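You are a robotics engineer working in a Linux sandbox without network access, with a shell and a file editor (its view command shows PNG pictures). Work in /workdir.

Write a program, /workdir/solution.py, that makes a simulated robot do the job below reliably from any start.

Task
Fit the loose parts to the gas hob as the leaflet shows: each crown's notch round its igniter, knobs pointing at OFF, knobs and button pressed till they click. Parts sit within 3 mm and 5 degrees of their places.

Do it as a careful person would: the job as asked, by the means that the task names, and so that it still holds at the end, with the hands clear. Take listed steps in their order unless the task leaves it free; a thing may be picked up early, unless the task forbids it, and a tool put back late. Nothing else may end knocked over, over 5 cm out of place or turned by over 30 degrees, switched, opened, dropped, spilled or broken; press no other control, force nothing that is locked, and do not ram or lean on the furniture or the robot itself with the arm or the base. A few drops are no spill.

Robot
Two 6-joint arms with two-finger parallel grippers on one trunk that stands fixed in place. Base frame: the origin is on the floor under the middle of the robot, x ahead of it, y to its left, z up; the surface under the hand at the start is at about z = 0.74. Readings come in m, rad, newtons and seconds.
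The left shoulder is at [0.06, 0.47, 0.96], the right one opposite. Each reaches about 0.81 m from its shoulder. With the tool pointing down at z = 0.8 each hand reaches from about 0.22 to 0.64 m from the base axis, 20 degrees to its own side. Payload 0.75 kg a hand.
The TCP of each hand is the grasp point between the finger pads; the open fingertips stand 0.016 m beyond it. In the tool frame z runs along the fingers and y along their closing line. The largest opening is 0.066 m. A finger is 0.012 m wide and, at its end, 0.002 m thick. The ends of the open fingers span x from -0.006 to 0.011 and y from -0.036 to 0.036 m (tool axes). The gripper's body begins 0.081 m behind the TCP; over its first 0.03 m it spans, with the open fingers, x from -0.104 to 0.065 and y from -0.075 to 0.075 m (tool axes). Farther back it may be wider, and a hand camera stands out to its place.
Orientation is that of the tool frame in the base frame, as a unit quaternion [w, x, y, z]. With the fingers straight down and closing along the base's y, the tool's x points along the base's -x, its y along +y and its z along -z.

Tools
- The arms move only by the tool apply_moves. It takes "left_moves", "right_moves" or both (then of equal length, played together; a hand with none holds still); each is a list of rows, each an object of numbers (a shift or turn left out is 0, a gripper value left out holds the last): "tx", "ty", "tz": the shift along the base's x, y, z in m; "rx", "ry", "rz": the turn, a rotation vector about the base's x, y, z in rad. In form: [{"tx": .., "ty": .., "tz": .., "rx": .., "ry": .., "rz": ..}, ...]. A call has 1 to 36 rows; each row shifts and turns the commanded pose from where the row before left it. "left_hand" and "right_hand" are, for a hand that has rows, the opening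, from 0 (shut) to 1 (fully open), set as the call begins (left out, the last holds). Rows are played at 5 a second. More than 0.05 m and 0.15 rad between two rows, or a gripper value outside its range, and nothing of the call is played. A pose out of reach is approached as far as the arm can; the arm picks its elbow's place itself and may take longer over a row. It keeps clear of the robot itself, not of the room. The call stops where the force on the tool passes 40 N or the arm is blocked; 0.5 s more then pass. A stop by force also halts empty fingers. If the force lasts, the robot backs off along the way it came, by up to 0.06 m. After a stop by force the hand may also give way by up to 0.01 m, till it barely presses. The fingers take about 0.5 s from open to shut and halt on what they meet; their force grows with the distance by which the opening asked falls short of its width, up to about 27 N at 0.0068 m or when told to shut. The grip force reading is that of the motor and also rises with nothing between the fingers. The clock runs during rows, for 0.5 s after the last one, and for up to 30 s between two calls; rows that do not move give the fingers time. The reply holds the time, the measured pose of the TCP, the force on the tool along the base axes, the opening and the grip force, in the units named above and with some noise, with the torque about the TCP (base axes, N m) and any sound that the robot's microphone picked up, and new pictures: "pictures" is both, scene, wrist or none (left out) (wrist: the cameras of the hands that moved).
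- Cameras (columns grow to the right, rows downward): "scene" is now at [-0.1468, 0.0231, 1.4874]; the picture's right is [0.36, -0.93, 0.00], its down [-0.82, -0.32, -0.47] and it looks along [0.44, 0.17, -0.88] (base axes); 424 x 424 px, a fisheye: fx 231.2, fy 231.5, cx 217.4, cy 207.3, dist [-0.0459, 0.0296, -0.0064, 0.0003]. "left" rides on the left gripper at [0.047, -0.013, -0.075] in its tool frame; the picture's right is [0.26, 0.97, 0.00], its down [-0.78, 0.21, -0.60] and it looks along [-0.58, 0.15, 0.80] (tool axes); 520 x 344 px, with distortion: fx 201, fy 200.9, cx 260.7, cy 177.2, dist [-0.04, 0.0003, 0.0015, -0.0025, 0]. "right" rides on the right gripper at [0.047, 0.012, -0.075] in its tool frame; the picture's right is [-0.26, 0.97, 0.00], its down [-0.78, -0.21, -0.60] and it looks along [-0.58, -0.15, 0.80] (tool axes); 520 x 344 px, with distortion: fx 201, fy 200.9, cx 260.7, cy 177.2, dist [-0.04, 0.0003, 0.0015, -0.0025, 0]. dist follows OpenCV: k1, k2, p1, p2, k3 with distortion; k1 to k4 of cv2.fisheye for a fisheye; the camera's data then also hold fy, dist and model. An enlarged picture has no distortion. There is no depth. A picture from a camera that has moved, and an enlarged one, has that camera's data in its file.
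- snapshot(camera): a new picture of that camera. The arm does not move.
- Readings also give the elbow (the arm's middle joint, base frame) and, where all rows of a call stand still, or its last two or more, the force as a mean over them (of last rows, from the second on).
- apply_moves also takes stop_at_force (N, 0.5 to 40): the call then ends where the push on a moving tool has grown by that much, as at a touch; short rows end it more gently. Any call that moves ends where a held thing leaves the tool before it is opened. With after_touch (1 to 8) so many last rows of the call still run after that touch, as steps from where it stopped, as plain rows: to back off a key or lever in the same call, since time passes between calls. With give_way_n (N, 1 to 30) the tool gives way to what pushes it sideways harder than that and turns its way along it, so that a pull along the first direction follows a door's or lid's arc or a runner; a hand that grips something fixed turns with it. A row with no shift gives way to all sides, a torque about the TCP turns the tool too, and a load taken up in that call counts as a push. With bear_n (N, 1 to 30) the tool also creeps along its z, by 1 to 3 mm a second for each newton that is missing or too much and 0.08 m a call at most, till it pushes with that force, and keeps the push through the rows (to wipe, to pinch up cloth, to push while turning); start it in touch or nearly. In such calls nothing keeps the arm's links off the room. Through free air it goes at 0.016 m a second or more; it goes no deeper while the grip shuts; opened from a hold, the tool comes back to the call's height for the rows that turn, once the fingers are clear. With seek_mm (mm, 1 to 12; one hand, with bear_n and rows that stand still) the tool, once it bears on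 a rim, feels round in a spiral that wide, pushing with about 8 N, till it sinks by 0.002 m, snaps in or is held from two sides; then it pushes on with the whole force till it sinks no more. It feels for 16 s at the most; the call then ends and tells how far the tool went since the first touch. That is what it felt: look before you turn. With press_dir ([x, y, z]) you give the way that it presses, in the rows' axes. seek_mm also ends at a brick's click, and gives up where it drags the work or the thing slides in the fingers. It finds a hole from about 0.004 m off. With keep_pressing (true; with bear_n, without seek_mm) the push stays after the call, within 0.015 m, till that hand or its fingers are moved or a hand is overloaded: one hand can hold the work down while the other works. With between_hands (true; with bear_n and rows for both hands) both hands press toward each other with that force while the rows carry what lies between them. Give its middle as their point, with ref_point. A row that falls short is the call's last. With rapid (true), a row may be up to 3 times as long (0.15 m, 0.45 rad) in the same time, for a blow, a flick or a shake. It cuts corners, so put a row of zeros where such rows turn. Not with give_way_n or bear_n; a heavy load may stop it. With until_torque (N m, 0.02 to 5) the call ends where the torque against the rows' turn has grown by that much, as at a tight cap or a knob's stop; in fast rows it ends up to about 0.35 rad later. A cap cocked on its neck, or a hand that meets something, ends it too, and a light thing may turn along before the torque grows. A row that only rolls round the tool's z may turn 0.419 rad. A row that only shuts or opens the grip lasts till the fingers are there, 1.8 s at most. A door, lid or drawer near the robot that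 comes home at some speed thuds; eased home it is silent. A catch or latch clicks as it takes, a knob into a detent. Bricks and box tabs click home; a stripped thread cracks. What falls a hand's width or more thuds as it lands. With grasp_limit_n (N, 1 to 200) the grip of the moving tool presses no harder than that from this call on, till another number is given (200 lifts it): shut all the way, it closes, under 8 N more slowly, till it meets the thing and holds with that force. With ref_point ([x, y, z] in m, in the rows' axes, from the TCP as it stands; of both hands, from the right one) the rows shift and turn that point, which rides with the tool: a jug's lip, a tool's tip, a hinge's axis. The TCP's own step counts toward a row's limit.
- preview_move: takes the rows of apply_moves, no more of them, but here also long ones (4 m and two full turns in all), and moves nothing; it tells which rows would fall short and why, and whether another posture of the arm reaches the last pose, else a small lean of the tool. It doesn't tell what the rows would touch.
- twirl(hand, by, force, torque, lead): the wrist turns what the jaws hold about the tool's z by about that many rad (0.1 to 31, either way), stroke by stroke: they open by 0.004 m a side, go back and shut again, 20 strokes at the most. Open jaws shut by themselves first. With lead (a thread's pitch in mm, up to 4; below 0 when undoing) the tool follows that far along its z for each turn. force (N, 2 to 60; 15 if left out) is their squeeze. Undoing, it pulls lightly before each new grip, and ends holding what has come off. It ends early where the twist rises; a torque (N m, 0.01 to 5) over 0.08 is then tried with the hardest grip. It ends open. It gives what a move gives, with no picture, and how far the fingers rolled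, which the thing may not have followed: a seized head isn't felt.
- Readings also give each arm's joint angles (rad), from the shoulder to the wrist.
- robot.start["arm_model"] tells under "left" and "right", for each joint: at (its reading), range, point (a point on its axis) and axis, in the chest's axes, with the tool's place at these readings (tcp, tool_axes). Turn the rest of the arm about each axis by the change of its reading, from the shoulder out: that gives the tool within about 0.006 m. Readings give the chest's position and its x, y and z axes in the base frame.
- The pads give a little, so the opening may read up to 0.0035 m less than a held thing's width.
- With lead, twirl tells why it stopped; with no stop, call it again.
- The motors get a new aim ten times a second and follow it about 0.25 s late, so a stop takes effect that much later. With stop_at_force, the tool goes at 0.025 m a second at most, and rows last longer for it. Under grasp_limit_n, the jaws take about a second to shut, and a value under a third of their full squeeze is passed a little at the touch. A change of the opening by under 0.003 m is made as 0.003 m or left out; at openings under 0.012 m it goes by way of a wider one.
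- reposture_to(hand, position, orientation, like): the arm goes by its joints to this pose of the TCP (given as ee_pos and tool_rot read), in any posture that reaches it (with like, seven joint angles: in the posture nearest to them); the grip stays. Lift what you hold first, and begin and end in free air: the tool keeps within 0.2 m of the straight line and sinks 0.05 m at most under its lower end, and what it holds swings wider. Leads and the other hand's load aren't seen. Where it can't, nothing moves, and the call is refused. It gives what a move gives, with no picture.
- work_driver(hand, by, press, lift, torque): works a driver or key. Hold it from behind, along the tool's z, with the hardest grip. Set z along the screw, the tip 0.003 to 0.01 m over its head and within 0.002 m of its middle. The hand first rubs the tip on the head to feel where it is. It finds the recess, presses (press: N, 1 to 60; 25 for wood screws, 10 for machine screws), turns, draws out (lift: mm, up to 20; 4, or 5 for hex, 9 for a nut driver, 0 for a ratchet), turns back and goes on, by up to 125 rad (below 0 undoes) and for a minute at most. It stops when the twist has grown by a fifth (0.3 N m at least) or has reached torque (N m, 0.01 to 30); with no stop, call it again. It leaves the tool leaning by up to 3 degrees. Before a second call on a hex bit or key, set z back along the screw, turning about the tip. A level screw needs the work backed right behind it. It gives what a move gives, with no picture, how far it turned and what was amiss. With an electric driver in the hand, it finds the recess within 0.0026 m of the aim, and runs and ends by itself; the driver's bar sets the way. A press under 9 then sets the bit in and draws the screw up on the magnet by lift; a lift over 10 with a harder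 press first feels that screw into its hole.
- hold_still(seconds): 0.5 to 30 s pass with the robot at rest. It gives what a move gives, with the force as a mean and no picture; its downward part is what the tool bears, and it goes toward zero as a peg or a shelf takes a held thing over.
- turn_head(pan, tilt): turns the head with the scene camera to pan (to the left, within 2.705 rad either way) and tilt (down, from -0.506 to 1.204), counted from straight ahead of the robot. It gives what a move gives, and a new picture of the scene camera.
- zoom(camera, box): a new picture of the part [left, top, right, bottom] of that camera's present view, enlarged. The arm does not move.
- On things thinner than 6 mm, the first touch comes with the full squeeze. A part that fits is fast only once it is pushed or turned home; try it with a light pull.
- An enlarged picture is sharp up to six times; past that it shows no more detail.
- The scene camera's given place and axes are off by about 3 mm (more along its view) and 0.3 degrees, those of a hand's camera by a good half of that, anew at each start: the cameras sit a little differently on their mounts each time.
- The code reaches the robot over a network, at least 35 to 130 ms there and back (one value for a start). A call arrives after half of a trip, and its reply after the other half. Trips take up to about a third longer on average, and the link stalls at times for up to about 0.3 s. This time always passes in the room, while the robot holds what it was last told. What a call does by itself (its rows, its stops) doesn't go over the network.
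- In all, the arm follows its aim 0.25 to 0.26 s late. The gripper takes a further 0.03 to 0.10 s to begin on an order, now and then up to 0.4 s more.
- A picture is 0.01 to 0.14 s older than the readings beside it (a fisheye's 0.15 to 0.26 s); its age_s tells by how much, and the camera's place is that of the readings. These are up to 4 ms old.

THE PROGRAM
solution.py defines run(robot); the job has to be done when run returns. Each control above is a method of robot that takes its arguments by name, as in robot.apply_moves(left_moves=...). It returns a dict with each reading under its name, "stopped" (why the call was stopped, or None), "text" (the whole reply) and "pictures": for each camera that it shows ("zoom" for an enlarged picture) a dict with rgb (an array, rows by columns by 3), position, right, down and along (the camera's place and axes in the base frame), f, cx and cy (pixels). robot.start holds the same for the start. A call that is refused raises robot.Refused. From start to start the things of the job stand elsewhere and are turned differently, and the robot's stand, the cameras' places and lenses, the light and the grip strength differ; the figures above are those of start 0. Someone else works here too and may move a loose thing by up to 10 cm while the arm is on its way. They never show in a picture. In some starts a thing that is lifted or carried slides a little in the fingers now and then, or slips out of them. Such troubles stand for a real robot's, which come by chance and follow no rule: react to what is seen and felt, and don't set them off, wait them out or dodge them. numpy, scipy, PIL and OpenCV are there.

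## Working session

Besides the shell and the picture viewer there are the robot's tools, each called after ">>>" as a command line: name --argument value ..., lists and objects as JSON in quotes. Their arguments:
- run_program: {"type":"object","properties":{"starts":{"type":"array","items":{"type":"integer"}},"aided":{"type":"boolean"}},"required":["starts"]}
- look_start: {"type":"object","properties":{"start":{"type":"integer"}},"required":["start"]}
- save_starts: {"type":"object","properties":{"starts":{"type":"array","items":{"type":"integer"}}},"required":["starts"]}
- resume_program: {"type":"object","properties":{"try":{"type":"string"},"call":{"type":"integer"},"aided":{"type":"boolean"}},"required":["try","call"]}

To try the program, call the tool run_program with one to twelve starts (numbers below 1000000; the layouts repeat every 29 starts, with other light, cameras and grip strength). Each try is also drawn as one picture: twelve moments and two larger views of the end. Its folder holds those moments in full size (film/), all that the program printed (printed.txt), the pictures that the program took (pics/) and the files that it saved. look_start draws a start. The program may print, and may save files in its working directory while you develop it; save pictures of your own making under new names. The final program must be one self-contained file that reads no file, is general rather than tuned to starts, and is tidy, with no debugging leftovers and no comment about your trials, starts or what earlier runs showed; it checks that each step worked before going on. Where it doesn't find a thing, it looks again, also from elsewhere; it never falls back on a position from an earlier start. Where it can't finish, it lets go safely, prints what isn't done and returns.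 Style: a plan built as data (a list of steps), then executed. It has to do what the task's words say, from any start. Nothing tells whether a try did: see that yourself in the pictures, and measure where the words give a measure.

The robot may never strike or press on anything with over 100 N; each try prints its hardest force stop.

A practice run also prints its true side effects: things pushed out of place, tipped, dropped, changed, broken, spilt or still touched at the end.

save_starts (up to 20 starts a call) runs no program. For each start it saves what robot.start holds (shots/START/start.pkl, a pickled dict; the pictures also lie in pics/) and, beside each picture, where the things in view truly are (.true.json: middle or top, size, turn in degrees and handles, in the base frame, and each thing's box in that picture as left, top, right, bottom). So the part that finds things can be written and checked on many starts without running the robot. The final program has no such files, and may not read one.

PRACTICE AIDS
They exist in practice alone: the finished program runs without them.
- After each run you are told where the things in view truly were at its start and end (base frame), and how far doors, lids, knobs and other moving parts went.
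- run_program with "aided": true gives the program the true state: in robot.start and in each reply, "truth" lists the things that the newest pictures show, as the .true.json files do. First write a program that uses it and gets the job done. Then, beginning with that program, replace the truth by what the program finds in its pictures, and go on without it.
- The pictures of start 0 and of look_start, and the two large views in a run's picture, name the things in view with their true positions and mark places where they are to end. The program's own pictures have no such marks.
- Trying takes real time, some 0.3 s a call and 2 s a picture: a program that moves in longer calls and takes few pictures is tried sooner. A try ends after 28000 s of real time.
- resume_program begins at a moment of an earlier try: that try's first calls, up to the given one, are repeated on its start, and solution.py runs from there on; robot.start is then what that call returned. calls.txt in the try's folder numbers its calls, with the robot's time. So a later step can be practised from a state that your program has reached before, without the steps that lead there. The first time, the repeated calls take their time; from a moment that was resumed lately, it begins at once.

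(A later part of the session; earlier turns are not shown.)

```bash
cd /workdir && cat src/h_arm.py src/i_room.py
```

```text
# ------------------------------------------------------------------- arms

ROW_KEYS = ("tx", "ty", "tz", "rx", "ry", "rz")
# What the readings may miss: each joint's zero, the arm's place, and a rest that changes with posture.
LASTING_ERRORS = np.r_[np.array([1.2, 0.5, 0.7, 3.5, 3.0, 3.5]) * DEG, mm(7, 7, 7)]
PASSING_ERRORS = np.r_[mm(0.7, 0.7, 0.7), np.full(3, 0.3 * DEG)]


def lever(arm):
    """Takes a twist about one point to the same motion about a point that far from it."""
    matrix = np.eye(6)
    matrix[:3, 3:] = np.cross(np.eye(3), arm).T
    return matrix


def frame_box(picture, points, margin):
    """The box of a picture that holds these points of the room, or None."""
    pixels = picture.locate(points)
    low = np.maximum(pixels.min(axis=0) - margin, 0)
    high = np.minimum(pixels.max(axis=0) + margin, picture.size)
    return [int(v) for v in (*low, *high)] if np.all(high - low > 20) else None


class Link:
    """The robot, with its newest readings."""

    def __init__(self, robot):
        self.robot = robot
        self.readings = robot.start

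    def call(self, name, **arguments):
        reply = getattr(self.robot, name)(**arguments)
        if "left_ee_pos" in reply:
            self.readings = reply
        return reply

    def picture(self, camera, box=None):
        if box is None:
            return Picture(self.call("snapshot", camera=camera)["pictures"][camera])
        return Picture(self.call("zoom", camera=camera, box=box)["pictures"]["zoom"])


class Arm:
    """An arm that is moved by true poses; its camera teaches it the errors of its readings."""

    def __init__(self, link, name):
        self.link, self.name = link, name
        start = link.robot.start
        self.kinematics = Kinematics(start["arm_model"][name], np.array(start["chest position"]))
        self.errors = np.zeros(15)
        self.covariance = np.diag(np.square(np.r_[LASTING_ERRORS, PASSING_ERRORS]))
        self.slack = np.zeros(6)
        self.seen_from = self.reading
        picture = Picture(start["pictures"][name])
        self.told_mount = inverse(self.reading) @ picture.camera
        self.mount = inverse(fit_shape([picture], finger_shape(self.opening), inverse(self.told_mount),
                                       spread(1.5 * MM, 0.15 * DEG)).place)

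    @property
    def reading(self):
        w, x, y, z = self.link.readings[f"{self.name}_tool_rot"]
        return pose(self.link.readings[f"{self.name}_ee_pos"], Rotation.from_quat([x, y, z, w]).as_matrix())

    @property
    def joints(self):
        return self.kinematics.solve(self.reading)[0]

    @property
    def opening(self):
        return self.link.readings[f"{self.name}_grip_width"]

    @property
    def force(self):
        return np.array(self.link.readings[f"{self.name}_ft_force"])

    @property
    def tool(self):
        return self._true(self.reading, self.errors)[0]

    def _true(self, reading, errors):
        """The true pose that goes with a reading, and how it depends on the errors."""
        tool, jacobian = self.kinematics.forward(self.kinematics.solve(reading)[0] + errors[:6])
        return nudged(shifted(tool, errors[6:9]), errors[9:]), np.c_[jacobian, np.eye(6)[:, :3], np.eye(6)]

    def joints_for(self, tools):
        """The joint readings at these true poses, and the reach that is left there."""
        tools = np.array(tools)
        tools[..., :3, 3] -= self.errors[6:9] + self.errors[9:12]
        tools[..., :3, :3] = turn(-self.errors[12:]) @ tools[..., :3, :3]
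        joints, reach = self.kinematics.solve(tools)
        return joints - self.errors[:6], reach

    # Seeing

    def look(self, box=None):
        """A picture whose camera stands where it is believed to be."""
        picture = self.link.picture(self.name, box)
        picture.reading = picture.camera @ inverse(self.told_mount)
        moved = gap(self.seen_from, picture.reading)
        kept = np.r_[np.ones(9), np.full(6, np.exp(-0.02 - norm(moved[:3]) / 0.2 - norm(moved[3:])))]
        self.errors *= kept
        self.covariance *= np.outer(kept, kept)
        self.covariance[9:, 9:] += np.diag((1 - kept[9:] ** 2) * PASSING_ERRORS ** 2)
        self.seen_from = picture.reading
        picture.camera = self._true(picture.reading, self.errors)[0] @ self.mount
        picture.cover(finger_blocks(self.opening), inverse(self.mount))
        return picture

    def _view(self, reading, errors, place):
        """A place of the room in the camera's frame, and how that depends on the errors."""
        tool, jacobian = self._true(reading, errors)
        camera = tool @ self.mount
        axes = np.kron(np.eye(2), camera[:3, :3].T)
        return inverse(camera) @ place, -axes @ lever(place[:3, 3] - tool[:3, 3]) @ jacobian, axes

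    def expect(self, picture, place, doubt):
        """Where a thing should stand in the camera's frame, and the covariance of that."""
        expected, jacobian, axes = self._view(picture.reading, self.errors, place)
        return expected, jacobian @ self.covariance @ jacobian.T + axes @ doubt @ axes.T

    def learn(self, pictures, place, doubt, fit):
        """Corrects the errors by a fit that began from expect(); gives the thing's place in the room."""
        reading, errors = pictures[0].reading, self.errors
        for _ in range(3):
            expected, jacobian, axes = self._view(reading, errors, place)
            total = jacobian @ self.covariance @ jacobian.T + axes @ doubt @ axes.T
            gain = self.covariance @ jacobian.T @ np.linalg.inv(total)
            errors = self.errors + gain @ (gap(expected, fit.place) + jacobian @ (errors - self.errors))
        self.errors = errors
        self.covariance = self.covariance - gain @ (total - fit.covariance) @ gain.T
        camera = self._true(reading, errors)[0] @ self.mount
        for picture in pictures:
            picture.camera = camera
        return camera @ fit.place

    # Moving

    def _play(self, path, rest=0, opening=None, **options):
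        """Plays a path of poses as read, which begins at the present one."""
        rows = []
        for start, end in zip(path, path[1:]):
            twist = gap(start, end)
            count = int(max(norm(twist[:3]) / 0.04, norm(twist[3:]) / 0.14)) + 1
            rows += [dict(zip(ROW_KEYS, map(float, twist / count)))] * count
        rows += [{"tx": 0.0}] * rest
        if opening is not None:
            options[f"{self.name}_hand"] = float(np.clip(opening / WIDEST, 0, 1))
        for first in range(0, len(rows), 36):
            reply = self.link.call("apply_moves", **{f"{self.name}_moves": rows[first:first + 36]}, **options)
            if reply["stopped"]:
                break
        return reply

    def _band(self):
        """How far each joint's command can change before friction lets the joint follow."""
        wrist = carry(self.reading, [0, 0, -self.kinematics.hand]) - self.kinematics.shoulder
        return np.array([0.003, 0.026 * norm(wrist[:2]), 0.004, 0.001, 0.001, 0.001])

    def follow(self, tools, **options):
        """Moves through these true poses, taking up the slack of the joints' friction."""
        before, band = self.joints, self._band()
        goals = self.joints_for(tools)[0]
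        slack, last, aims = self.slack, before, [before]
        for k, goal in enumerate(goals):
            slack = np.where(np.abs(goal - last) > 0.0015, np.sign(goal - last) * band, slack)
            aims += [last + slack - self.slack] * (k == 0) + [goal + slack - self.slack]
            last = goal
        reply = self._play([self.kinematics.forward(aim)[0] for aim in aims], **options)
        moved = self.joints - before
        slack = np.clip(slack + last - self.joints, -band, band)
        self.slack = np.where((np.abs(moved) > 0.0025) & (len(goals) == 1), np.sign(moved) * band, slack)
        if reply["stopped"]:
            self.slack = np.zeros(6)
        return reply

    def line(self, tool, step=0.03, **options):
        """Moves straight to a true pose."""
        start = self.tool
        twist = gap(start, tool)
        count = int(max(norm(twist[:3]) / step, norm(twist[3:]) / 0.12)) + 1
        return self.follow([nudged(start, twist * (k + 1) / count) for k in range(count)], **options)

    def settle(self, tool, aside=0.7 * MM, upright=1.5 * MM, tries=6):
        """Repeats a move till the hand is there; tells whether it is."""
        for attempt in range(tries + 1):
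            miss = gap(self.tool, tool)
            if norm(miss[:2]) < aside and abs(miss[2]) < upright and norm(miss[3:]) < 10 * aside:
                return True
            if attempt < tries:
                self.line(tool)
        return False

    def arc(self, start, end):
        """True poses from start to end, with the wrist swinging round the shoulder."""
        ends = []
        for tool in (start, end):
            wrist = carry(tool, [0, 0, -self.kinematics.hand]) - self.kinematics.shoulder
            waist, yaw = np.arctan2(wrist[1], wrist[0]), heading(tool[:3, :3] @ DOWN)
            swing = turn_of(about_z(-yaw) @ tool[:3, :3] @ DOWN)
            ends.append(np.r_[norm(wrist[:2]), waist, tool[2, 3], wrap(yaw - waist), swing])
        change = ends[1] - ends[0]
        travel = norm(change[:3] * [1, max(ends[0][0], ends[1][0]), 1]) + 0.2 * norm(change[4:])
        count = int(max(travel / 0.032, (abs(change[1] + change[3]) + norm(change[4:])) / 0.12)) + 1
        tools = []
        for share in np.linspace(0, 1, count + 1)[1:]:
            radius, waist, height, yaw, *swing = ends[0] + share * change
            rotation = about_z(waist + yaw) @ turn(swing) @ DOWN
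            position = (self.kinematics.shoulder + about_z(waist)[:, 0] * radius
                        + rotation[:, 2] * self.kinematics.hand)
            tools.append(pose([*position[:2], height], rotation))
        return np.array(tools)

    def grip(self, opening):
        return self._play([self.reading], rest=3, opening=opening)


# --------------------------------------------------------------- the room

STAND_FRONT, STAND_TOP = 0.185, 0.83      # the plate that the arms stand on
MAP_CORNER, MAP_CELLS, CELL = np.array([-0.1, -1.0]), (600, 1200), 2 * MM
# Grades of clearance: sideways and upward.
SIDE_ROOM, HEAD_ROOM = mm(2, 5, 10, 20), mm(1, 3, 7, 14)


@dataclass(eq=False)
class Part:
    kind: Kind
    place: np.ndarray
    turn_known: bool
    step: "Step" = None       # the step that it serves
    fitted: bool = False


@dataclass
class Room:
    hob: np.ndarray
    leaflet: tuple            # x of its foot, and y of its two ends
    parts: list = field(default_factory=list)

    def floor(self, point):
        """The height of the table or of the hob's plate under a point."""
        inside = np.all(np.abs(carry(inverse(self.hob), point)[:2]) < HOB_HALF)
        return TABLE + HOB_HEIGHT * inside

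    def taken(self, but=None):
        return [np.r_[p.place[:2, 3], p.kind.radius] for p in self.parts if p is not but]


class Terrain:
    """The heights of everything that a hand has to keep clear of."""

    def __init__(self, room, without=None):
        heights = np.full(MAP_CELLS, TABLE, np.float32)
        corners = np.c_[HOB_HALF * [[1, 1], [-1, 1], [-1, -1], [1, -1]], np.zeros(4)]
        cv2.fillConvexPoly(heights, np.int32(self.cells(carry(room.hob, corners))[:, ::-1]), room.hob[2, 3])
        posts = [(room.hob, post) for post in hob_posts()]
        posts += [(p.place, post) for p in room.parts if p is not without for post in p.kind.posts]
        tops = [(carry(place, [x, y, height]), radius) for place, (x, y, radius, height) in posts]
        for top, radius in sorted(tops, key=lambda item: item[0][2]):
            cv2.circle(heights, tuple(int(c) for c in self.cells(top)[::-1]), round(radius / CELL), top[2], -1)
        x, y = (MAP_CORNER[k] + CELL * np.arange(MAP_CELLS[k]) for k in (0, 1))
        foot, right, left = room.leaflet
        ramp = np.minimum(TABLE + 0.02 + (x - foot) / 0.3, TABLE + 0.29) * (x > foot)
        heights = np.maximum(heights, np.outer(ramp, (y > right) & (y < left))).astype(np.float32)
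        heights[x < STAND_FRONT] = STAND_TOP
        sizes = 2 * np.rint(SIDE_ROOM / CELL).astype(int) + 1
        self.heights = np.array([cv2.dilate(heights, cv2.getStructuringElement(cv2.MORPH_ELLIPSE, (n, n))) + up
                                 for n, up in zip(sizes, HEAD_ROOM)])

    @staticmethod
    def cells(points):
        return np.clip(np.rint((points[..., :2] - MAP_CORNER) / CELL).astype(int), 0, np.array(MAP_CELLS) - 1)

    def depths(self, places, points, grades):
        """How deep points, carried by each of the places, lie in the clearance of these grades."""
        points = points @ np.swapaxes(places[..., :3, :3], -1, -2) + places[..., None, :3, 3]
        cells = self.cells(points)
        return self.heights[grades, cells[..., 0], cells[..., 1]] - points[..., 2]


def find_leaflet(picture, hob):
    """The foot of the paper that stands behind the hob: its x and the y of its ends."""
    x = hob[0, 3] + np.arange(0.23, 0.34, 0.004)
    y = hob[1, 3] + np.arange(-0.6, 0.45, 0.004)
    plane = np.stack(np.broadcast_arrays(x[:, None], y, TABLE), axis=-1)
    warmth = picture.sample(picture.locate(plane))[..., 1]
    paper = ndimage.binary_closing(warmth < np.mean(np.percentile(warmth, [10, 90])), np.ones((1, 3)))
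    labels, count = ndimage.label(paper)
    for rows, columns in ndimage.find_objects(labels):
        if 0.3 < y[columns.stop - 1] - y[columns.start] < 0.7:
            return x[rows.start] - 0.005, y[columns.start] - 0.025, y[columns.stop - 1] + 0.025
    return x[0], hob[1, 3] - 0.35, hob[1, 3] + 0.35


# --------------------------------------------------------- choosing grasps

RELAY_COST = 2.0
SIGHT = unit(np.array([-0.3, 0.0, 1.0]))      # a line of sight past the fingers, in the tool's axes


@dataclass
class Leg:
    """One pick and place: the arm, its grasp in the part's frame, and where the part goes."""
    arm: Arm
    grasp: np.ndarray
    goal: np.ndarray
    final: bool


def posture_costs(arm, tools):
    """How awkward these tool poses are for an arm; infinite where it can't take them."""
    joints, reach = arm.joints_for(tools.reshape(-1, 4, 4))
    limits = arm.kinematics.limits
    spare = np.minimum(joints - limits[:, 0], limits[:, 1] - joints).min(axis=1)
    spare = np.minimum(spare, joints[:, 4] - 0.15)
    cost = 2 * np.exp(-np.maximum(reach, 0) / 0.015) + np.exp(-np.maximum(spare, 0) / 0.2)
    cost += 0.1 * joints[:, 3] ** 2 + 0.02 * joints[:, 5] ** 2
    return np.where((reach > 0.005) & (spare > 0.12), cost, np.inf).reshape(tools.shape[:-2])


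def approach_opening(kind):
    return min(kind.width + 0.02, WIDEST)


def grasp_costs(arm, kind, place, terrain, opening):
    """The cost of each of a kind's grasps on a part at this place."""
    tools = place @ kind.grasps
    raised = tools.copy()
    raised[..., 2, 3] += 0.05
    cost = np.maximum(posture_costs(arm, tools), posture_costs(arm, raised) - 0.5)
    cost += 1.5 * (1 - tools[..., 2, 2] ** 2)
    within = np.isfinite(cost)
    points, grades = hand_points(opening)
    tight = terrain.depths(tools[within], points, grades).max(axis=-1)
    crowded = np.clip(terrain.depths(tools[within], points, grades + 1) / 0.01, 0, 1).sum(axis=-1)
    cost[within] += np.where(tight > 0, 6 + tight / MM, 0) + 0.06 * crowded
    return cost


def relay_spots(room, part, terrain):
    """Free places on the table between the two arms."""
    near_edge = max(room.hob[0, 3] - 0.18, STAND_FRONT + 0.08)
    x, y = np.meshgrid(near_edge + np.arange(0, 0.2, 0.035), np.arange(-0.24, 0.13, 0.03))
    places = np.array([pose([a, b, TABLE]) for a, b in zip(x.ravel(), y.ravel())])
    footprint = np.vstack([drum(radius, 0, 0) for radius in np.linspace(0, part.kind.radius / MM, 4)])
    return places[terrain.depths(places, footprint, 3).max(axis=-1) < HEAD_ROOM[3] + 2 * MM]


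def choose_leg(arms, room, part, seat, shunned):
    """The cheapest way to the seat, direct or by way of a spot on the table; gives its first leg."""
    kind, terrain = part.kind, Terrain(room, without=part)
    turns = kind.turns()
    picks, seats, options = {}, {}, []
    for arm in arms:
        picks[arm] = grasp_costs(arm, kind, part.place, terrain, approach_opening(kind)) + shunned(arm)
        cost = grasp_costs(arm, kind, seat, terrain, min(kind.width + 0.012, WIDEST))
        any_turn = kind.period < 2 * np.pi
        seats[arm] = np.broadcast_to(cost.min(axis=0), cost.shape) if any_turn else cost
        total = picks[arm] + seats[arm]
        k, tilt = np.unravel_index(np.argmin(total), total.shape)
        extra = turns[np.argmin(cost[:, tilt])] - turns[k] if any_turn else 0.0
        options.append((total[k, tilt], Leg(arm, kind.grasps[k, tilt], seat @ pose(rotation=about_z(extra)), True)))
    if min(cost for cost, _ in options) > RELAY_COST + 1:
        turned = (np.arange(len(turns))[:, None] + np.arange(len(turns))) % len(turns)
        for place in relay_spots(room, part, terrain):
            there = {arm: grasp_costs(arm, kind, place, terrain, approach_opening(kind))[turned] for arm in arms}
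            onward = np.min([(there[arm] + seats[arm]).min(axis=(1, 2)) for arm in arms], axis=0)
            for arm in arms:
                total = there[arm] + picks[arm] + onward[:, None, None]
                i, k, tilt = np.unravel_index(np.argmin(total), total.shape)
                goal = place @ pose(rotation=about_z(turns[i]))
                options.append((total[i, k, tilt] + RELAY_COST, Leg(arm, kind.grasps[k, tilt], goal, False)))
    return min(options, key=lambda option: option[0])


def viewpoints(arm, terrain, point, distance):
    """Tool poses from which the camera sees a point from this far, steepest first, each from a new side."""
    rotations = np.array([tool_rotation(yaw, tilt) for yaw in np.arange(24) * 15 * DEG for tilt in TILTS])
    sights = rotations @ SIGHT
    eyes = point - distance * sights
    tools = np.array([pose(eye - rotation @ arm.mount[:3, 3], rotation) for eye, rotation in zip(eyes, rotations)])
    cost = posture_costs(arm, tools) + 1.5 * np.arccos(-sights[:, 2]) + 0.1 * np.abs(arm.joints_for(tools)[0][:, 5])
    cost[terrain.depths(tools, hand_points(WIDEST)[0], 3).max(axis=-1) > -0.01] = np.inf
    views = []
    while len(views) < 3 and np.isfinite(cost.min()):
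        best = np.argmin(cost)
        views.append((cost[best], tools[best]))
        cost[norm(rotations[:, :, 0] - rotations[best, :, 0]) < 1.0] = np.inf
    return views
```

```bash
cd /workdir && cat dev/lib.py dev/rec.py dev/e7.py dev/t16.py dev/t14.py; cat shots/0/*/*.true.json 2>/dev/null | head -60; ls shots/0 shots/0/*
```

```text
import pickle,glob,sys,time,os
for f in sorted(glob.glob('/workdir/src/[a-z]_*.py')): exec(compile(open(f).read(),f,'exec'))
np.set_printoptions(precision=4,suppress=True,linewidth=170)
def load(f): return pickle.load(open(f,'rb'))
def quat(q): return Rotation.from_quat([q[1],q[2],q[3],q[0]]).as_matrix()
def readpose(r,h): return pose(r[h+'_ee_pos'],quat(r[h+'_tool_rot']))
def draw(pic,items,scale=2,text=None):
    im=cv2.resize(np.ascontiguousarray(pic.rgb[:,:,::-1]),None,fx=scale,fy=scale,interpolation=cv2.INTER_CUBIC)
    im=(255*(im/255.)**0.7).astype(np.uint8)
    m=cv2.resize(pic.hidden.astype(np.uint8),None,fx=scale,fy=scale,interpolation=cv2.INTER_NEAREST)
    cv2.drawContours(im,cv2.findContours(m,cv2.RETR_LIST,cv2.CHAIN_APPROX_NONE)[0],-1,(255,0,255),1)
    for shape,place,col in items:
        rows=visible_edges(pic,shape,place)
        for u in pic.pixels(carry(place,rows[:,:3])):
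            cv2.circle(im,tuple(np.rint(((u+.5)*scale-.5)*16).astype(int)),12,col,-1,cv2.LINE_AA,4)
    if text: cv2.putText(im,text,(3,14),0,.5,(0,255,255),1)
    return im
def grid(L,cols,f='/workdir/view/a.png'):
    h=max(i.shape[0] for i in L); w=max(i.shape[1] for i in L)
    L=[np.pad(i,((0,h-i.shape[0]),(0,w-i.shape[1]),(0,0))) for i in L]
    while len(L)%cols: L.append(L[0]*0)
    cv2.imwrite(f,np.vstack([np.hstack(L[i:i+cols]) for i in range(0,len(L),cols)]))
_mounts={}
def mount_of(run,h):
    if (run,h) not in _mounts:
        s=int(run.rstrip('/').split('start')[-1]); d=load(f'/workdir/shots/{s}/start.pkl'); P=Picture(d['pictures'][h]); e=inverse(P.camera)@readpose(d,h)
        _mounts[run,h]=inverse(fit_shape([P],finger_shape(.066),e,spread(1.5*MM,.15*DEG)).place)
    return _mounts[run,h]
def handpic(run,n,h):
    p=load(f'/workdir/runs/{run}/{n}.pkl'); P=Picture(p); P.read=p['read']; P.tool=readpose(P.read,h); P.mount=mount_of(run,h)
    P.cover(finger_blocks(P.read[h+'_grip_width']),inverse(P.mount)); return P
def plot(series,w=330,h=230,title='',lines=True):
    im=np.full((h,w,3),255,np.uint8); A=np.vstack([np.c_[x,y] for x,y in series]); lo,hi=A.min(0),A.max(0); hi=np.maximum(hi,lo+1e-9)
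    f=lambda p:(int(30+(p[0]-lo[0])/(hi[0]-lo[0])*(w-40)),int(h-18-(p[1]-lo[1])/(hi[1]-lo[1])*(h-36)))
    cv2.line(im,f((lo[0],0)),f((hi[0],0)),(200,200,200)); cv2.line(im,f((0,lo[1])),f((0,hi[1])),(200,200,200))
    for (x,y),c in zip(series,[(200,0,0),(0,0,220),(0,150,0),(150,0,150),(0,150,150),(0,0,0)]*5):
        P=[f(p) for p in zip(x,y)]
        for p in P: cv2.circle(im,p,2,c,-1)
        if lines:
            for a,b in zip(P,P[1:]): cv2.line(im,a,b,c)
    cv2.putText(im,'%s x[%.3g,%.3g] y[%.3g,%.3g]'%(title,lo[0],hi[0],lo[1],hi[1]),(2,12),0,.4,(0,0,0)); return im
def kept(f):
    D,k=load(f); L=[]
    for d in D:
        p=Picture.__new__(Picture); p.__dict__.update(d); L.append(p)
    return L,k
def mmdeg(g): return (g*[1e3,1e3,1e3,57.3,57.3,57.3]).round(1)
import pickle,time
np.set_printoptions(precision=4,suppress=True,linewidth=170)
def keep(n,pics,**k):
    D=[]
    for i,p in enumerate(pics):
        d=dict(p.__dict__); d['_blurred']={}; D.append(d)
    pickle.dump((D,k),open(n+'.pkl','wb'))
def mmdeg(g): return (g*[1e3,1e3,1e3,57.3,57.3,57.3]).round(1)
def run(robot):
    t0=time.time(); link=Link(robot); arms={n:Arm(link,n) for n in('left','right')}; sh=hob_shape()
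    truth=[t for t in robot.start['truth']]
    for n,a in arms.items():
        s=1 if n=='left' else -1
        a.follow(a.arc(a.tool,pose([.1,s*.72,1.1],tool_rotation(s*1.4))))
    P=Picture(link.call('turn_head',pan=.35,tilt=.85)['pictures']['scene'])
    H=search(P,sh,2*MM,np.array([.45,.2,.783]),.35,np.arange(-20,21,4)*DEG,4*MM)[0][1]
    Z=link.picture('scene',frame_box(P,carry(H,sh.rows[:,:3]),5))
    f=fit_shape([Z],sh,inverse(Z.camera)@H,spread(6*MM,1*DEG)); T=Z.camera@f.place; H=pose([*T[:2,3],.783],about_z(heading(T))); fix=H@inverse(T)
    print('hob',f.matched,T[:3,3],lean(T)/DEG,heading(T)/DEG,Z.rgb.shape)
    k=0
    for y in (-.40,-.66,.42,.66):
        for x in (-.1,.15):
            c=H[:3,3]+[x,y,-.03]; b=frame_box(P,c+np.array([[a,b,0] for a in(-.15,.15) for b in(-.16,.16)]),0)
            Z=link.picture('scene',b); Z.camera=fix@Z.camera; keep('head%d'%k,[Z],H=H); k+=1
    r=link.call('hold_still',seconds=.5)
    for t in r.get('truth',[]):
        if not any(norm(np.array(t['centre'])-u['centre'])<.01 for u in truth): truth.append(t)
    off=H[:3,3]-np.array([t['centre'] for t in truth if t['name']=='gas hob'][0]); off[2]=0
    for n,a in arms.items():
        d=H[:3,3]-a.kinematics.shoulder; yaw=np.arctan2(d[1],d[0]); r=np.clip(norm(d[:2])-.15,.25,.52)
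        for i,(z,dy,tilt,dr) in enumerate([(1.02,0,0,0),(.93,.6,0,0),(.93,-.3,.4,.08)]):
            p=a.kinematics.shoulder+about_z(yaw)[:,0]*(r+dr); p[2]=z
            a.follow(a.arc(a.tool,pose(p,tool_rotation(yaw+dy,tilt))),rest=1)
            P=a.look(); e,c=a.expect(P,H,np.zeros((6,6))); t=time.time(); f=fit_shape([P],sh,e,c,keep=8); b=P.camera
            keep('cal_%s%d'%(n,i),[P],e=e,c=c)
            a.learn([P],H,np.zeros((6,6)),f); print(n,i,'%.2f %.0f'%(f.matched,f.count),mmdeg(gap(b,P.camera)),(a.errors[:6]/DEG).round(1),(a.errors[6:9]*1e3).round(1),'%.1fs'%(time.time()-t))
        names=['pan support'] if n=='left' else ['medium burner crown','small burner crown','medium burner cap','small burner cap','hob knob','spark button cap']
        for name in names:
            L=sorted([t for t in truth if t['name']==name],key=lambda t:norm(np.array(t['centre'])-a.kinematics.shoulder))
            if not L: continue
            t=L[0]; c=np.array(t['centre'])+off; c[2]=.74; d=c-a.kinematics.shoulder; yaw=np.arctan2(d[1],d[0]); base=max(0,(norm(d[:2])-.56)/.17)
            big=name=='pan support'; R=t['size'][0]/2
            for i,(dy,tilt,back,up) in enumerate([(0,0,0,.09),(0,0,0,.05),(.9,0,0,.05),(-.9,0,0,.05),(0,.5,.03,.06),(0,-.3,0,.07)]):
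                T=pose(c+[0,0,up+.015+big*.04],tool_rotation(yaw+dy,max(tilt,base) if base else tilt)); T[:3,3]-=about_z(yaw+dy)[:,0]*back
                if a.joints_for(T)[1]<.003: continue
                if i==0: a.follow(a.arc(a.tool,shifted(T,[0,0,.06])))
                a.follow(a.arc(a.tool,T),rest=1)
                if i in (1,4):
                    E=[]
                    for j in range(4):
                        E.append(mmdeg(gap(a.tool,T))[:3]); a.line(T)
                    print('   settle',*E,mmdeg(gap(a.tool,T)))
                P=a.look(); b=frame_box(P,c+np.array([[x,y,z] for x in(-R,R) for y in(-R,R) for z in (0,t['size'][2])]),8)
                pics=[a.look(b)] if b else []
                keep('%s_%d'%(name.replace(' ','_'),i),pics+[P],c=c,yaw=t['yaw'],cov=a.expect(P,pose(c),np.zeros((6,6)))[1])
            a.follow(a.arc(a.tool,shifted(a.tool,[0,0,.08])))
        s=1 if n=='left' else -1
        a.follow(a.arc(a.tool,pose([.1,s*.72,1.1],tool_rotation(s*1.4))))
    print(time.time()-t0)
exec(open('dev/lib.py').read()); import json
KN={'medium burner crown':CROWNS['medium'],'small burner crown':CROWNS['small'],'medium burner cap':CAPS['medium'],'small burner cap':CAPS['small'],'hob knob':KNOB,'spark button cap':BUTTON,'pan support':SUPPORT}
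OFF={'crown':-90,'knob':90,'support':45}
class R: pass
def world(s):
    T=[]
    for c in ('scene','left','right'): T+=[t for t in json.load(open(f'shots/{s}/pics/000_{c}.true.json'))['things'] if all(t['centre']!=u['centre'] for u in T)]
    h=[t['centre'] for t in T if t['name']=='gas hob'][0]; room=Room(pose([*h[:2],.783]),(h[0]+.24,h[1]-.22,h[1]+.25))
    for t in T:
        if t['name'] in KN: room.parts.append(Part(KN[t['name']],pose([*t['centre'][:2],.74],about_z((t['yaw']+OFF.get(t['name'].split()[-1],0))*DEG)),True))
    r=R(); r.start=load(f'shots/{s}/start.pkl'); l=Link(r); return room,[Arm(l,n) for n in('left','right')]
STEPS=[(CROWNS[b.size],pose(b.centre,about_z(np.pi))) for b in BURNERS]+[(CAPS[b.size],pose(b.centre+mm(0,0,16.5))) for b in BURNERS]+[(SUPPORT,pose(b.centre,about_z(np.pi/4))) for b in BURNERS]+[(KNOB,pose(c+mm(0,0,3))) for c in SPINDLES.values()]+[(BUTTON,pose(SPARK_STEM+mm(0,0,3)))]
if __name__=='__main__':
  for s in map(int,sys.argv[1:]):
    room,arms=world(s); out=[]; t=time.time()
    for kind,seat in STEPS:
        L=[p for p in room.parts if p.kind is kind and not p.fitted]
        if not L: out.append('--'); continue
        seat=room.hob@seat; p=min(L,key=lambda p:norm(p.place[:2,3]-seat[:2,3])); o=''
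        for i in range(4):
            c,leg=choose_leg(arms,room,p,seat,lambda a:0); o+='%s%.0f:%.1f>'%(leg.arm.name[0],np.arcsin((leg.grasp[:3,:3]@[1,0,0])[2])/-DEG,c); p.place=leg.goal
            if leg.final: p.fitted=True; break
        out.append(o[:-1])
    print(s,room.hob[:2,3],' '.join(out),'%.0fs'%(time.time()-t))
exec(open('dev/lib.py').read()); import json,re
KN={'medium burner crown':CROWNS['medium'],'small burner crown':CROWNS['small'],'medium burner cap':CAPS['medium'],'small burner cap':CAPS['small'],'hob knob':KNOB,'spark button cap':BUTTON,'pan support':SUPPORT}
OFF={'crown':-90,'knob':90,'support':45}
def truth(s): return [t for t in json.load(open(f'shots/{s}/pics/000_scene.true.json'))['things'] if t['name'] in KN]
rows=[]; t0=time.time()
for s in (2,6,17):
    T=truth(s); H=kept(f'runs/012_start{s}/head0.pkl')[1]['H']; off=H[:3,3]-np.array([t['centre'] for t in json.load(open(f'shots/{s}/pics/000_scene.true.json'))['things'] if t['name']=='gas hob'][0]); off[2]=0
    files=[f'head{i}' for i in range(6)]+[f'{n.replace(" ","_")}_{i}' for n in KN for i in (0,)]
    for fn in files:
        pics,k=kept(f'runs/012_start{s}/{fn}.pkl'); P=pics[-1]; head='head' in fn
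        ray=P.camera[:3,:3]@P.rays(P.size/2); c=k['c'] if not head else P.camera[:3,3]+ray*(.74-P.camera[2,3])/ray[2]
        for name,kind in KN.items():
            for score,W in search(P,kind.outline,kind.level,c,.22 if head else .13,[0.],1.2*MM if kind is not SUPPORT else 2*MM)[:4]:
                if score<.3: break
                e=inverse(P.camera)@W; A=np.kron(np.eye(2),P.camera[:3,:3].T); cov=A@spread(3*MM,.5*DEG,3*DEG,2*MM)@A.T
                f=refine([P],kind.outline,e,e,cov,(4,3,2,1.5)); ms=0
                if f.count<5: continue
                if kind.period: pl,ms=marked_turn(P,kind,f.place); f=refine([P],kind.shape,pl,pl,cov,(2,1.5))
                W=P.camera@f.place; t=min(T,key=lambda t:norm(t['centre'][:2]+off[:2]-W[:2,3])); d=norm(t['centre'][:2]+off[:2]-W[:2,3])
                ok=t['name']==name and d<.012; ye=wrap(heading(W)-(t['yaw']+OFF.get(name.split()[-1],0))*DEG,kind.period or 1e-9)/DEG
                col=kind.colour_at(P,f.place,kind.width/2*.75); seen=len(visible_edges(P,kind.outline,f.place))/len(kind.outline.seen_from(inverse(f.place)[:3,3]))
                rows.append((kind.name,ok,head,score,f.matched,ms,ye,col,seen,s,fn,t['name'] if d<.04 else '-',d))
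print(time.time()-t0)
for kind in KN.values():
    for ok in (True,False):
        R=[r for r in rows if r[0]==kind.name and r[1]==ok]
        if not R: continue
        print(kind.name,ok,len(R),'score',np.percentile([r[3] for r in R],[0,10,50,100]).round(2),'matched',np.percentile([r[4] for r in R],[0,10,50,100]).round(2),'mark',np.percentile([r[5] for r in R],[0,10,50,100]).round(2),'col',np.nanmin([r[7] for r in R],0).round(2),np.nanmax([r[7] for r in R],0).round(2))
        if ok and kind.period: print('    yaw',' '.join('%.2f:%.0f'%(r[5],r[6]) for r in sorted(R,key=lambda r:r[5])[:22]))
        if not ok:
            for r in sorted(R,key=lambda r:-r[4])[:4]: print('    ','%.2f %.2f %.2f seen %.2f'%(r[3],r[4],r[5],r[8]),r[7].round(2),*r[9:12],'%.3f'%r[12])
{"time_s": 0.0, "things": [{"name": "medium burner crown", "centre": [0.565, -0.045, 0.751], "size": [0.073, 0.073, 0.023], "yaw": -83.0, "tilt": 0, "foot_top_z": [0.74, 0.763], "box": [176, 153, 198, 176]}, {"name": "medium burner cap", "centre": [0.379, -0.324, 0.746], "size": [0.062, 0.062, 0.012], "yaw": -61.0, "tilt": 0, "foot_top_z": [0.74, 0.752], "box": [6, 45, 49, 85]}, {"name": "pan support", "centre": [0.342, 0.635, 0.763], "size": [0.143, 0.143, 0.046], "yaw": -93.0, "tilt": 0, "foot_top_z": [0.74, 0.786], "box": [439, 106, 521, 168]}, {"name": "medium burner crown", "centre": [0.296, -0.009, 0.751], "size": [0.073, 0.073, 0.023], "yaw": -101.0, "tilt": 0, "foot_top_z": [0.74, 0.763], "box": [175, 20, 220, 70]}, {"name": "medium burner cap", "centre": [0.594, -0.14, 0.746], "size": [0.062, 0.062, 0.012], "yaw": -74.0, "tilt": 0, "foot_top_z": [0.74, 0.752]}, {"name": "pan support", "centre": [0.513, 0.645, 0.763], "size": [0.143, 0.143, 0.046], "yaw": -98.0, "tilt": 0, "foot_top_z": [0.74, 0.786], "box":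 [406, 168, 464, 205]}, {"name": "small burner crown", "centre": [0.455, -0.009, 0.751], "size": [0.059, 0.059, 0.023], "yaw": -142.0, "tilt": 0, "foot_top_z": [0.74, 0.763], "box": [194, 116, 211, 141]}, {"name": "small burner cap", "centre": [0.358, -0.126, 0.746], "size": [0.048, 0.048, 0.012], "yaw": -170.0, "tilt": 0, "foot_top_z": [0.74, 0.752], "box": [119, 56, 148, 85]}, {"name": "pan support", "centre": [0.456, 0.842, 0.763], "size": [0.143, 0.143, 0.046], "yaw": 156.0, "tilt": 0, "foot_top_z": [0.74, 0.786], "box": [465, 161, 526, 209]}, {"name": "hob knob", "centre": [0.274, -0.134, 0.752], "size": [0.036, 0.036, 0.024], "yaw": -26.0, "tilt": 0, "foot_top_z": [0.74, 0.764], "box": [101, 1, 134, 30]}, {"name": "hob knob", "centre": [0.331, -0.204, 0.752], "size": [0.036, 0.036, 0.024], "yaw": 177.0, "tilt": 0, "foot_top_z": [0.74, 0.764], "box": [67, 34, 98, 60]}, {"name": "hob knob", "centre": [0.524, -0.334, 0.752], "size": [0.036, 0.036, 0.024], "yaw": 150.0, "tilt": 0, "foot_top_z": [0.74, 0.764]}, {"name": "spark button cap", "centre": [0.475, -0.154, 0.748], "size": [0.018, 0.018, 0.016], "yaw": 39.0, "tilt": 0, "foot_top_z": [0.74, 0.756]}, {"name": "gas hob", "centre": [0.44, 0.3, 0.773], "size": [0.48, 0.37, 0.067], "yaw": -90.0, "tilt": 0, "foot_top_z": [0.74, 0.807], "box": [221, 31, 486, 216]}]}{"time_s": 0.0, "things": [{"name": "medium burner crown", "centre": [0.565, -0.045, 0.751], "size": [0.073, 0.073, 0.023], "yaw": -83.0, "tilt": 0, "foot_top_z": [0.74, 0.763], "box": [325, 168, 356, 196]}, {"name": "medium burner cap", "centre": [0.379, -0.324, 0.746], "size": [0.062, 0.062, 0.012], "yaw": -61.0, "tilt": 0, "foot_top_z": [0.74, 0.752], "box": [181, 126, 212, 155]}, {"name": "pan support", "centre": [0.342, 0.635, 0.763], "size": [0.143, 0.143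, 0.046], "yaw": -93.0, "tilt": 0, "foot_top_z": [0.74, 0.786]}, {"name": "medium burner crown", "centre": [0.296, -0.009, 0.751], "size": [0.073, 0.073, 0.023], "yaw": -101.0, "tilt": 0, "foot_top_z": [0.74, 0.763], "box": [327, 19, 373, 71]}, {"name": "medium burner cap", "centre": [0.594, -0.14, 0.746], "size": [0.062, 0.062, 0.012], "yaw": -74.0, "tilt": 0, "foot_top_z": [0.74, 0.752], "box": [291, 190, 316, 211]}, {"name": "pan support", "centre": [0.513, 0.645, 0.763], "size": [0.143, 0.143, 0.046], "yaw": -98.0, "tilt": 0, "foot_top_z": [0.74, 0.786]}, {"name": "small burner crown", "centre": [0.455, -0.009, 0.751], "size": [0.059, 0.059, 0.023], "yaw": -142.0, "tilt": 0, "foot_top_z": [0.74, 0.763]}, {"name": "small burner cap", "centre": [0.358, -0.126, 0.746], "size": [0.048, 0.048, 0.012], "yaw": -170.0, "tilt": 0, "foot_top_z": [0.74, 0.752], "box": [276, 89, 303, 116]}, {"name": "pan support", "centre": [0.456, 0.842, 0.763], "size": [0.143, 0.143, 0.046], "yaw": 156.0, "tilt": 0, "foot_top_z": [0.74, 0.786]}, {"name": "hob knob", "centre": [0.274, -0.134, 0.752], "size": [0.036, 0.036, 0.024], "yaw": -26.0, "tilt": 0, "foot_top_z": [0.74, 0.764], "box": [263, 41, 285, 66]}, {"name": "hob knob", "centre": [0.331, -0.204, 0.752], "size": [0.036, 0.036, 0.024], "yaw": 177.0, "tilt": 0, "foot_top_z": [0.74, 0.764], "box": [235, 89, 255, 111]}, {"name": "hob knob", "centre": [0.524, -0.334, 0.752], "size": [0.036, 0.036, 0.024], "yaw": 150.0, "tilt": 0, "foot_top_z": [0.74, 0.764], "box": [211, 189, 227, 206]}, {"name": "spark button cap", "centre": [0.475, -0.154, 0.748], "size": [0.018, 0.018, 0.016], "yaw": 39.0, "tilt": 0, "foot_top_z": [0.74, 0.756], "box": [283, 155, 293, 166]}, {"name": "gas hob", "centre": [0.44, 0.3, 0.773], "size": [0.48, 0.37, 0.067],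 "yaw": -90.0, "tilt": 0, "foot_top_z": [0.74, 0.807], "box": [392, -17, 541, 194]}]}{"time_s": 0.0, "things": [{"name": "medium burner crown", "centre": [0.565, -0.045, 0.751], "size": [0.073, 0.073, 0.023], "yaw": -83.0, "tilt": 0, "foot_top_z": [0.74, 0.763], "box": [282, 150, 299, 165]}, {"name": "medium burner cap", "centre": [0.379, -0.324, 0.746], "size": [0.062, 0.062, 0.012], "yaw": -61.0, "tilt": 0, "foot_top_z": [0.74, 0.752], "box": [338, 207, 351, 222]}, {"name": "pan support", "centre": [0.342, 0.635, 0.763], "size": [0.143, 0.143, 0.046], "yaw": -93.0, "tilt": 0, "foot_top_z": [0.74, 0.786], "box": [112, 135, 147, 166]}, {"name": "medium burner crown", "centre": [0.296, -0.009, 0.751], "size": [0.073, 0.073, 0.023], "yaw": -101.0, "tilt": 0, "foot_top_z": [0.74, 0.763], "box": [258, 197, 278, 215]}, {"name": "medium burner cap", "centre": [0.594, -0.14, 0.746], "size": [0.062, 0.062, 0.012], "yaw": -74.0, "tilt": 0, "foot_top_z": [0.74, 0.752], "box": [305, 154, 318, 167]}, {"name": "pan support", "centre": [0.513, 0.645, 0.763], "size": [0.143, 0.143, 0.046], "yaw": -98.0, "tilt": 0, "foot_top_z": [0.74, 0.786], "box": [131, 112, 164, 140]}, {"name": "small burner crown", "centre": [0.455, -0.009, 0.751], "size": [0.059, 0.059, 0.023], "yaw": -142.0, "tilt": 0, "foot_top_z": [0.74, 0.763], "box": [270, 167, 285, 180]}, {"name": "small burner cap", "centre": [0.358, -0.126, 0.746], "size": [0.048, 0.048, 0.012], "yaw": -170.0, "tilt": 0, "foot_top_z": [0.74, 0.752], "box": [294, 197, 307, 209]}, {"name": "pan support", "centre": [0.456, 0.842, 0.763], "size": [0.143, 0.143, 0.046], "yaw": 156.0, "tilt": 0, "foot_top_z": [0.74, 0.786], "box": [96, 121, 126, 142]}, {"name": "hob knob", "centre": [0.274, -0.134, 0.752], "size": [0.036, 0.036, 0.024], "yaw": -26.0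, "tilt": 0, "foot_top_z": [0.74, 0.764], "box": [293, 216, 304, 226]}, {"name": "hob knob", "centre": [0.331, -0.204, 0.752], "size": [0.036, 0.036, 0.024], "yaw": 177.0, "tilt": 0, "foot_top_z": [0.74, 0.764], "box": [312, 209, 323, 220]}, {"name": "hob knob", "centre": [0.524, -0.334, 0.752], "size": [0.036, 0.036, 0.024], "yaw": 150.0, "tilt": 0, "foot_top_z": [0.74, 0.764], "box": [344, 181, 353, 191]}, {"name": "spark button cap", "centre": [0.475, -0.154, 0.748], "size": [0.018, 0.018, 0.016], "yaw": 39.0, "tilt": 0, "foot_top_z": [0.74, 0.756]}, {"name": "gas hob", "centre": [0.44, 0.3, 0.773], "size": [0.48, 0.37, 0.067], "yaw": -90.0, "tilt": 0, "foot_top_z": [0.74, 0.807], "box": [135, 113, 271, 205]}]}shots/0/start.pkl

shots/0:
pics
start.pkl

shots/0/pics:
000_left.json
000_left.png
000_left.true.json
000_right.json
000_right.png
000_right.true.json
000_scene.json
000_scene.png
000_scene.true.json
```

>>> look_start --start 0

```text
clock: 0.0
left_ee_pos: [0.2704, 0.1024, 1.0781]
left_tool_rot: [-0.004, 0.002, 1.0, 0.007]
left_ft_force: [0.1, 0.5, 0.2]
left_ft_torque: [0.01, 0.06, 0.01]
left_grip_width: 0.0659
left_finger_force: 0.0
left_joint angles: [1.051, 0.243, 0.0, 1.192, 0.0, 1.724, 1.047]
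left_elbow: [0.124, 0.357, 1.2371]
right_ee_pos: [0.313, -0.1634, 1.057]
right_tool_rot: [-0.004, -0.002, 1.0, -0.006]
right_ft_force: [0.2, -0.5, 0.1]
right_ft_torque: [0.0, 0.0, -0.02]
right_grip_width: 0.0659
right_finger_force: 0.0
right_joint angles: [0.88, 0.14, 0.0, 1.403, 0.0, 1.613, 0.876]
right_elbow: [0.1241, -0.392, 1.249]
chest position: [0.0, 0.0, 0.96]
chest axes: [[1.0, 0.0, 0.0], [0.0, 1.0, 0.0], [0.0, 0.0, 1.0]]
head pan, tilt: [0.367, 1.079]
pictures: runs/014_start0/pics/000_scene.png, runs/014_start0/pics/000_right.png, runs/014_start0/pics/000_left.png
```

View /workdir/runs/014_start0/pics/000_scene.png

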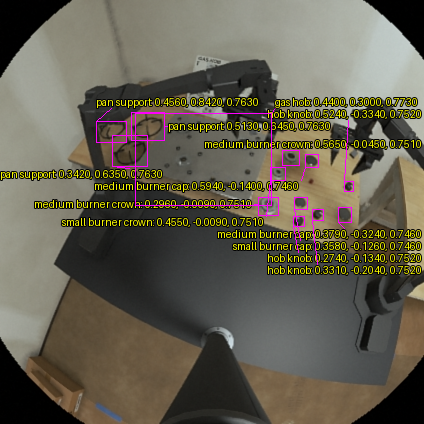

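```bash
cd /workdir && ls runs/012_start2 runs/012_start2/pics | head -100; python3 dev/t16.py 0 1 4 6
```

```text
runs/012_start2:
cal_left0.pkl
cal_left1.pkl
cal_left2.pkl
cal_right0.pkl
cal_right1.pkl
cal_right2.pkl
calls.txt
film
film.png
head0.pkl
head1.pkl
head2.pkl
head3.pkl
head4.pkl
head5.pkl
head6.pkl
head7.pkl
hob_knob_0.pkl
hob_knob_1.pkl
hob_knob_2.pkl
hob_knob_3.pkl
hob_knob_4.pkl
hob_knob_5.pkl
medium_burner_cap_0.pkl
medium_burner_cap_1.pkl
medium_burner_cap_2.pkl
medium_burner_cap_3.pkl
medium_burner_cap_4.pkl
medium_burner_cap_5.pkl
medium_burner_crown_0.pkl
medium_burner_crown_1.pkl
medium_burner_crown_2.pkl
medium_burner_crown_3.pkl
medium_burner_crown_4.pkl
medium_burner_crown_5.pkl
pan_support_0.pkl
pan_support_1.pkl
pan_support_2.pkl
pan_support_3.pkl
pan_support_4.pkl
pan_support_5.pkl
pics
printed.txt
small_burner_cap_0.pkl
small_burner_cap_1.pkl
small_burner_cap_2.pkl
small_burner_cap_3.pkl
small_burner_cap_4.pkl
small_burner_cap_5.pkl
small_burner_crown_0.pkl
small_burner_crown_1.pkl
small_burner_crown_2.pkl
small_burner_crown_3.pkl
small_burner_crown_4.pkl
small_burner_crown_5.pkl
solution.py
spark_button_cap_0.pkl
spark_button_cap_1.pkl
spark_button_cap_2.pkl
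spark_button_cap_3.pkl
spark_button_cap_4.pkl
spark_button_cap_5.pkl

runs/012_start2/pics:
000_left.json
000_left.png
000_right.json
000_right.png
000_scene.json
000_scene.png
005_scene.json
005_scene.png
006_zoom.json
006_zoom.png
007_zoom.json
007_zoom.png
008_zoom.json
008_zoom.png
009_zoom.json
009_zoom.png
010_zoom.json
010_zoom.png
011_zoom.json
011_zoom.png
012_zoom.json
012_zoom.png
013_zoom.json
013_zoom.png
014_zoom.json
014_zoom.png
018_left.json
018_left.png
020_left.json
020_left.png
023_left.json
023_left.png
027_left.json
027_left.png
028_zoom.json
0 [0.44 0.3 ] l-30:inf l8:0.2 l16:1.0 r24:3.5>l8:0.4 r-0:2.6>l-0:0.3 l-30:1.6 l-0:0.2 l-0:0.1 l-0:0.2 r-20:0.9 r32:1.6 r8:2.5>l-0:0.3 r32:1.4 2s
1 [0.44 0.25] l-30:inf l16:0.8 l32:2.0 r8:3.0>l16:0.7 r-0:2.7>l8:0.5 r16:3.7>l-10:0.6 l8:0.3 l-0:0.2 l-0:0.1 r8:0.5 r-20:1.0 r8:2.7>l-10:0.5 r16:0.7 2s
4 [0.49 0.15] l-30:inf l-30:inf r8:4.3>l32:1.7 r40:2.4 r32:21.9>l32:18.2 r-0:20.4>l32:18.2 l32:1.4 l-0:0.2 l-0:0.2 r-0:0.2 r8:0.3 r16:0.9 r16:0.5 1s
6 [0.39 0.4 ] l40:188.4>l24:1.4 l-0:0.2 l-0:0.4 l24:1.1 r24:3.3>l-0:0.1 r16:2.9>l-0:0.2 l8:0.2 l-0:0.1 l-0:0.2 l-0:0.3 l32:2.2 r-0:2.5>l-0:0.3 r8:2.6>l-0:0.2 4s
```

```bash
cd /workdir && ls runs/004_start0/pics runs/005_start0/pics | head -60; cat runs/005_start0/calls.txt | head -20; cat runs/004_start0/calls.txt | head -20
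```

```text
runs/004_start0/pics:
000_left.json
000_left.png
000_right.json
000_right.png
000_scene.json
000_scene.png
002_scene.json
002_scene.png

runs/005_start0/pics:
000_left.json
000_left.png
000_right.json
000_right.png
000_scene.json
000_scene.png
002_scene.json
002_scene.png
003_zoom.json
003_zoom.png
004_zoom.json
004_zoom.png
005_zoom.json
005_zoom.png
006_zoom.json
006_zoom.png
007_zoom.json
007_zoom.png
008_zoom.json
008_zoom.png
009_zoom.json
009_zoom.png
010_zoom.json
010_zoom.png
011_zoom.json
011_zoom.png
012_zoom.json
012_zoom.png
1 4.6 s apply_moves
2 5.9 s turn_head
3 6.0 s zoom
4 6.0 s zoom
5 6.1 s zoom
6 6.2 s zoom
7 6.2 s zoom
8 6.3 s zoom
9 6.4 s zoom
10 6.4 s zoom
11 6.5 s zoom
12 6.6 s zoom
1 4.6 s apply_moves
2 5.8 s turn_head
```

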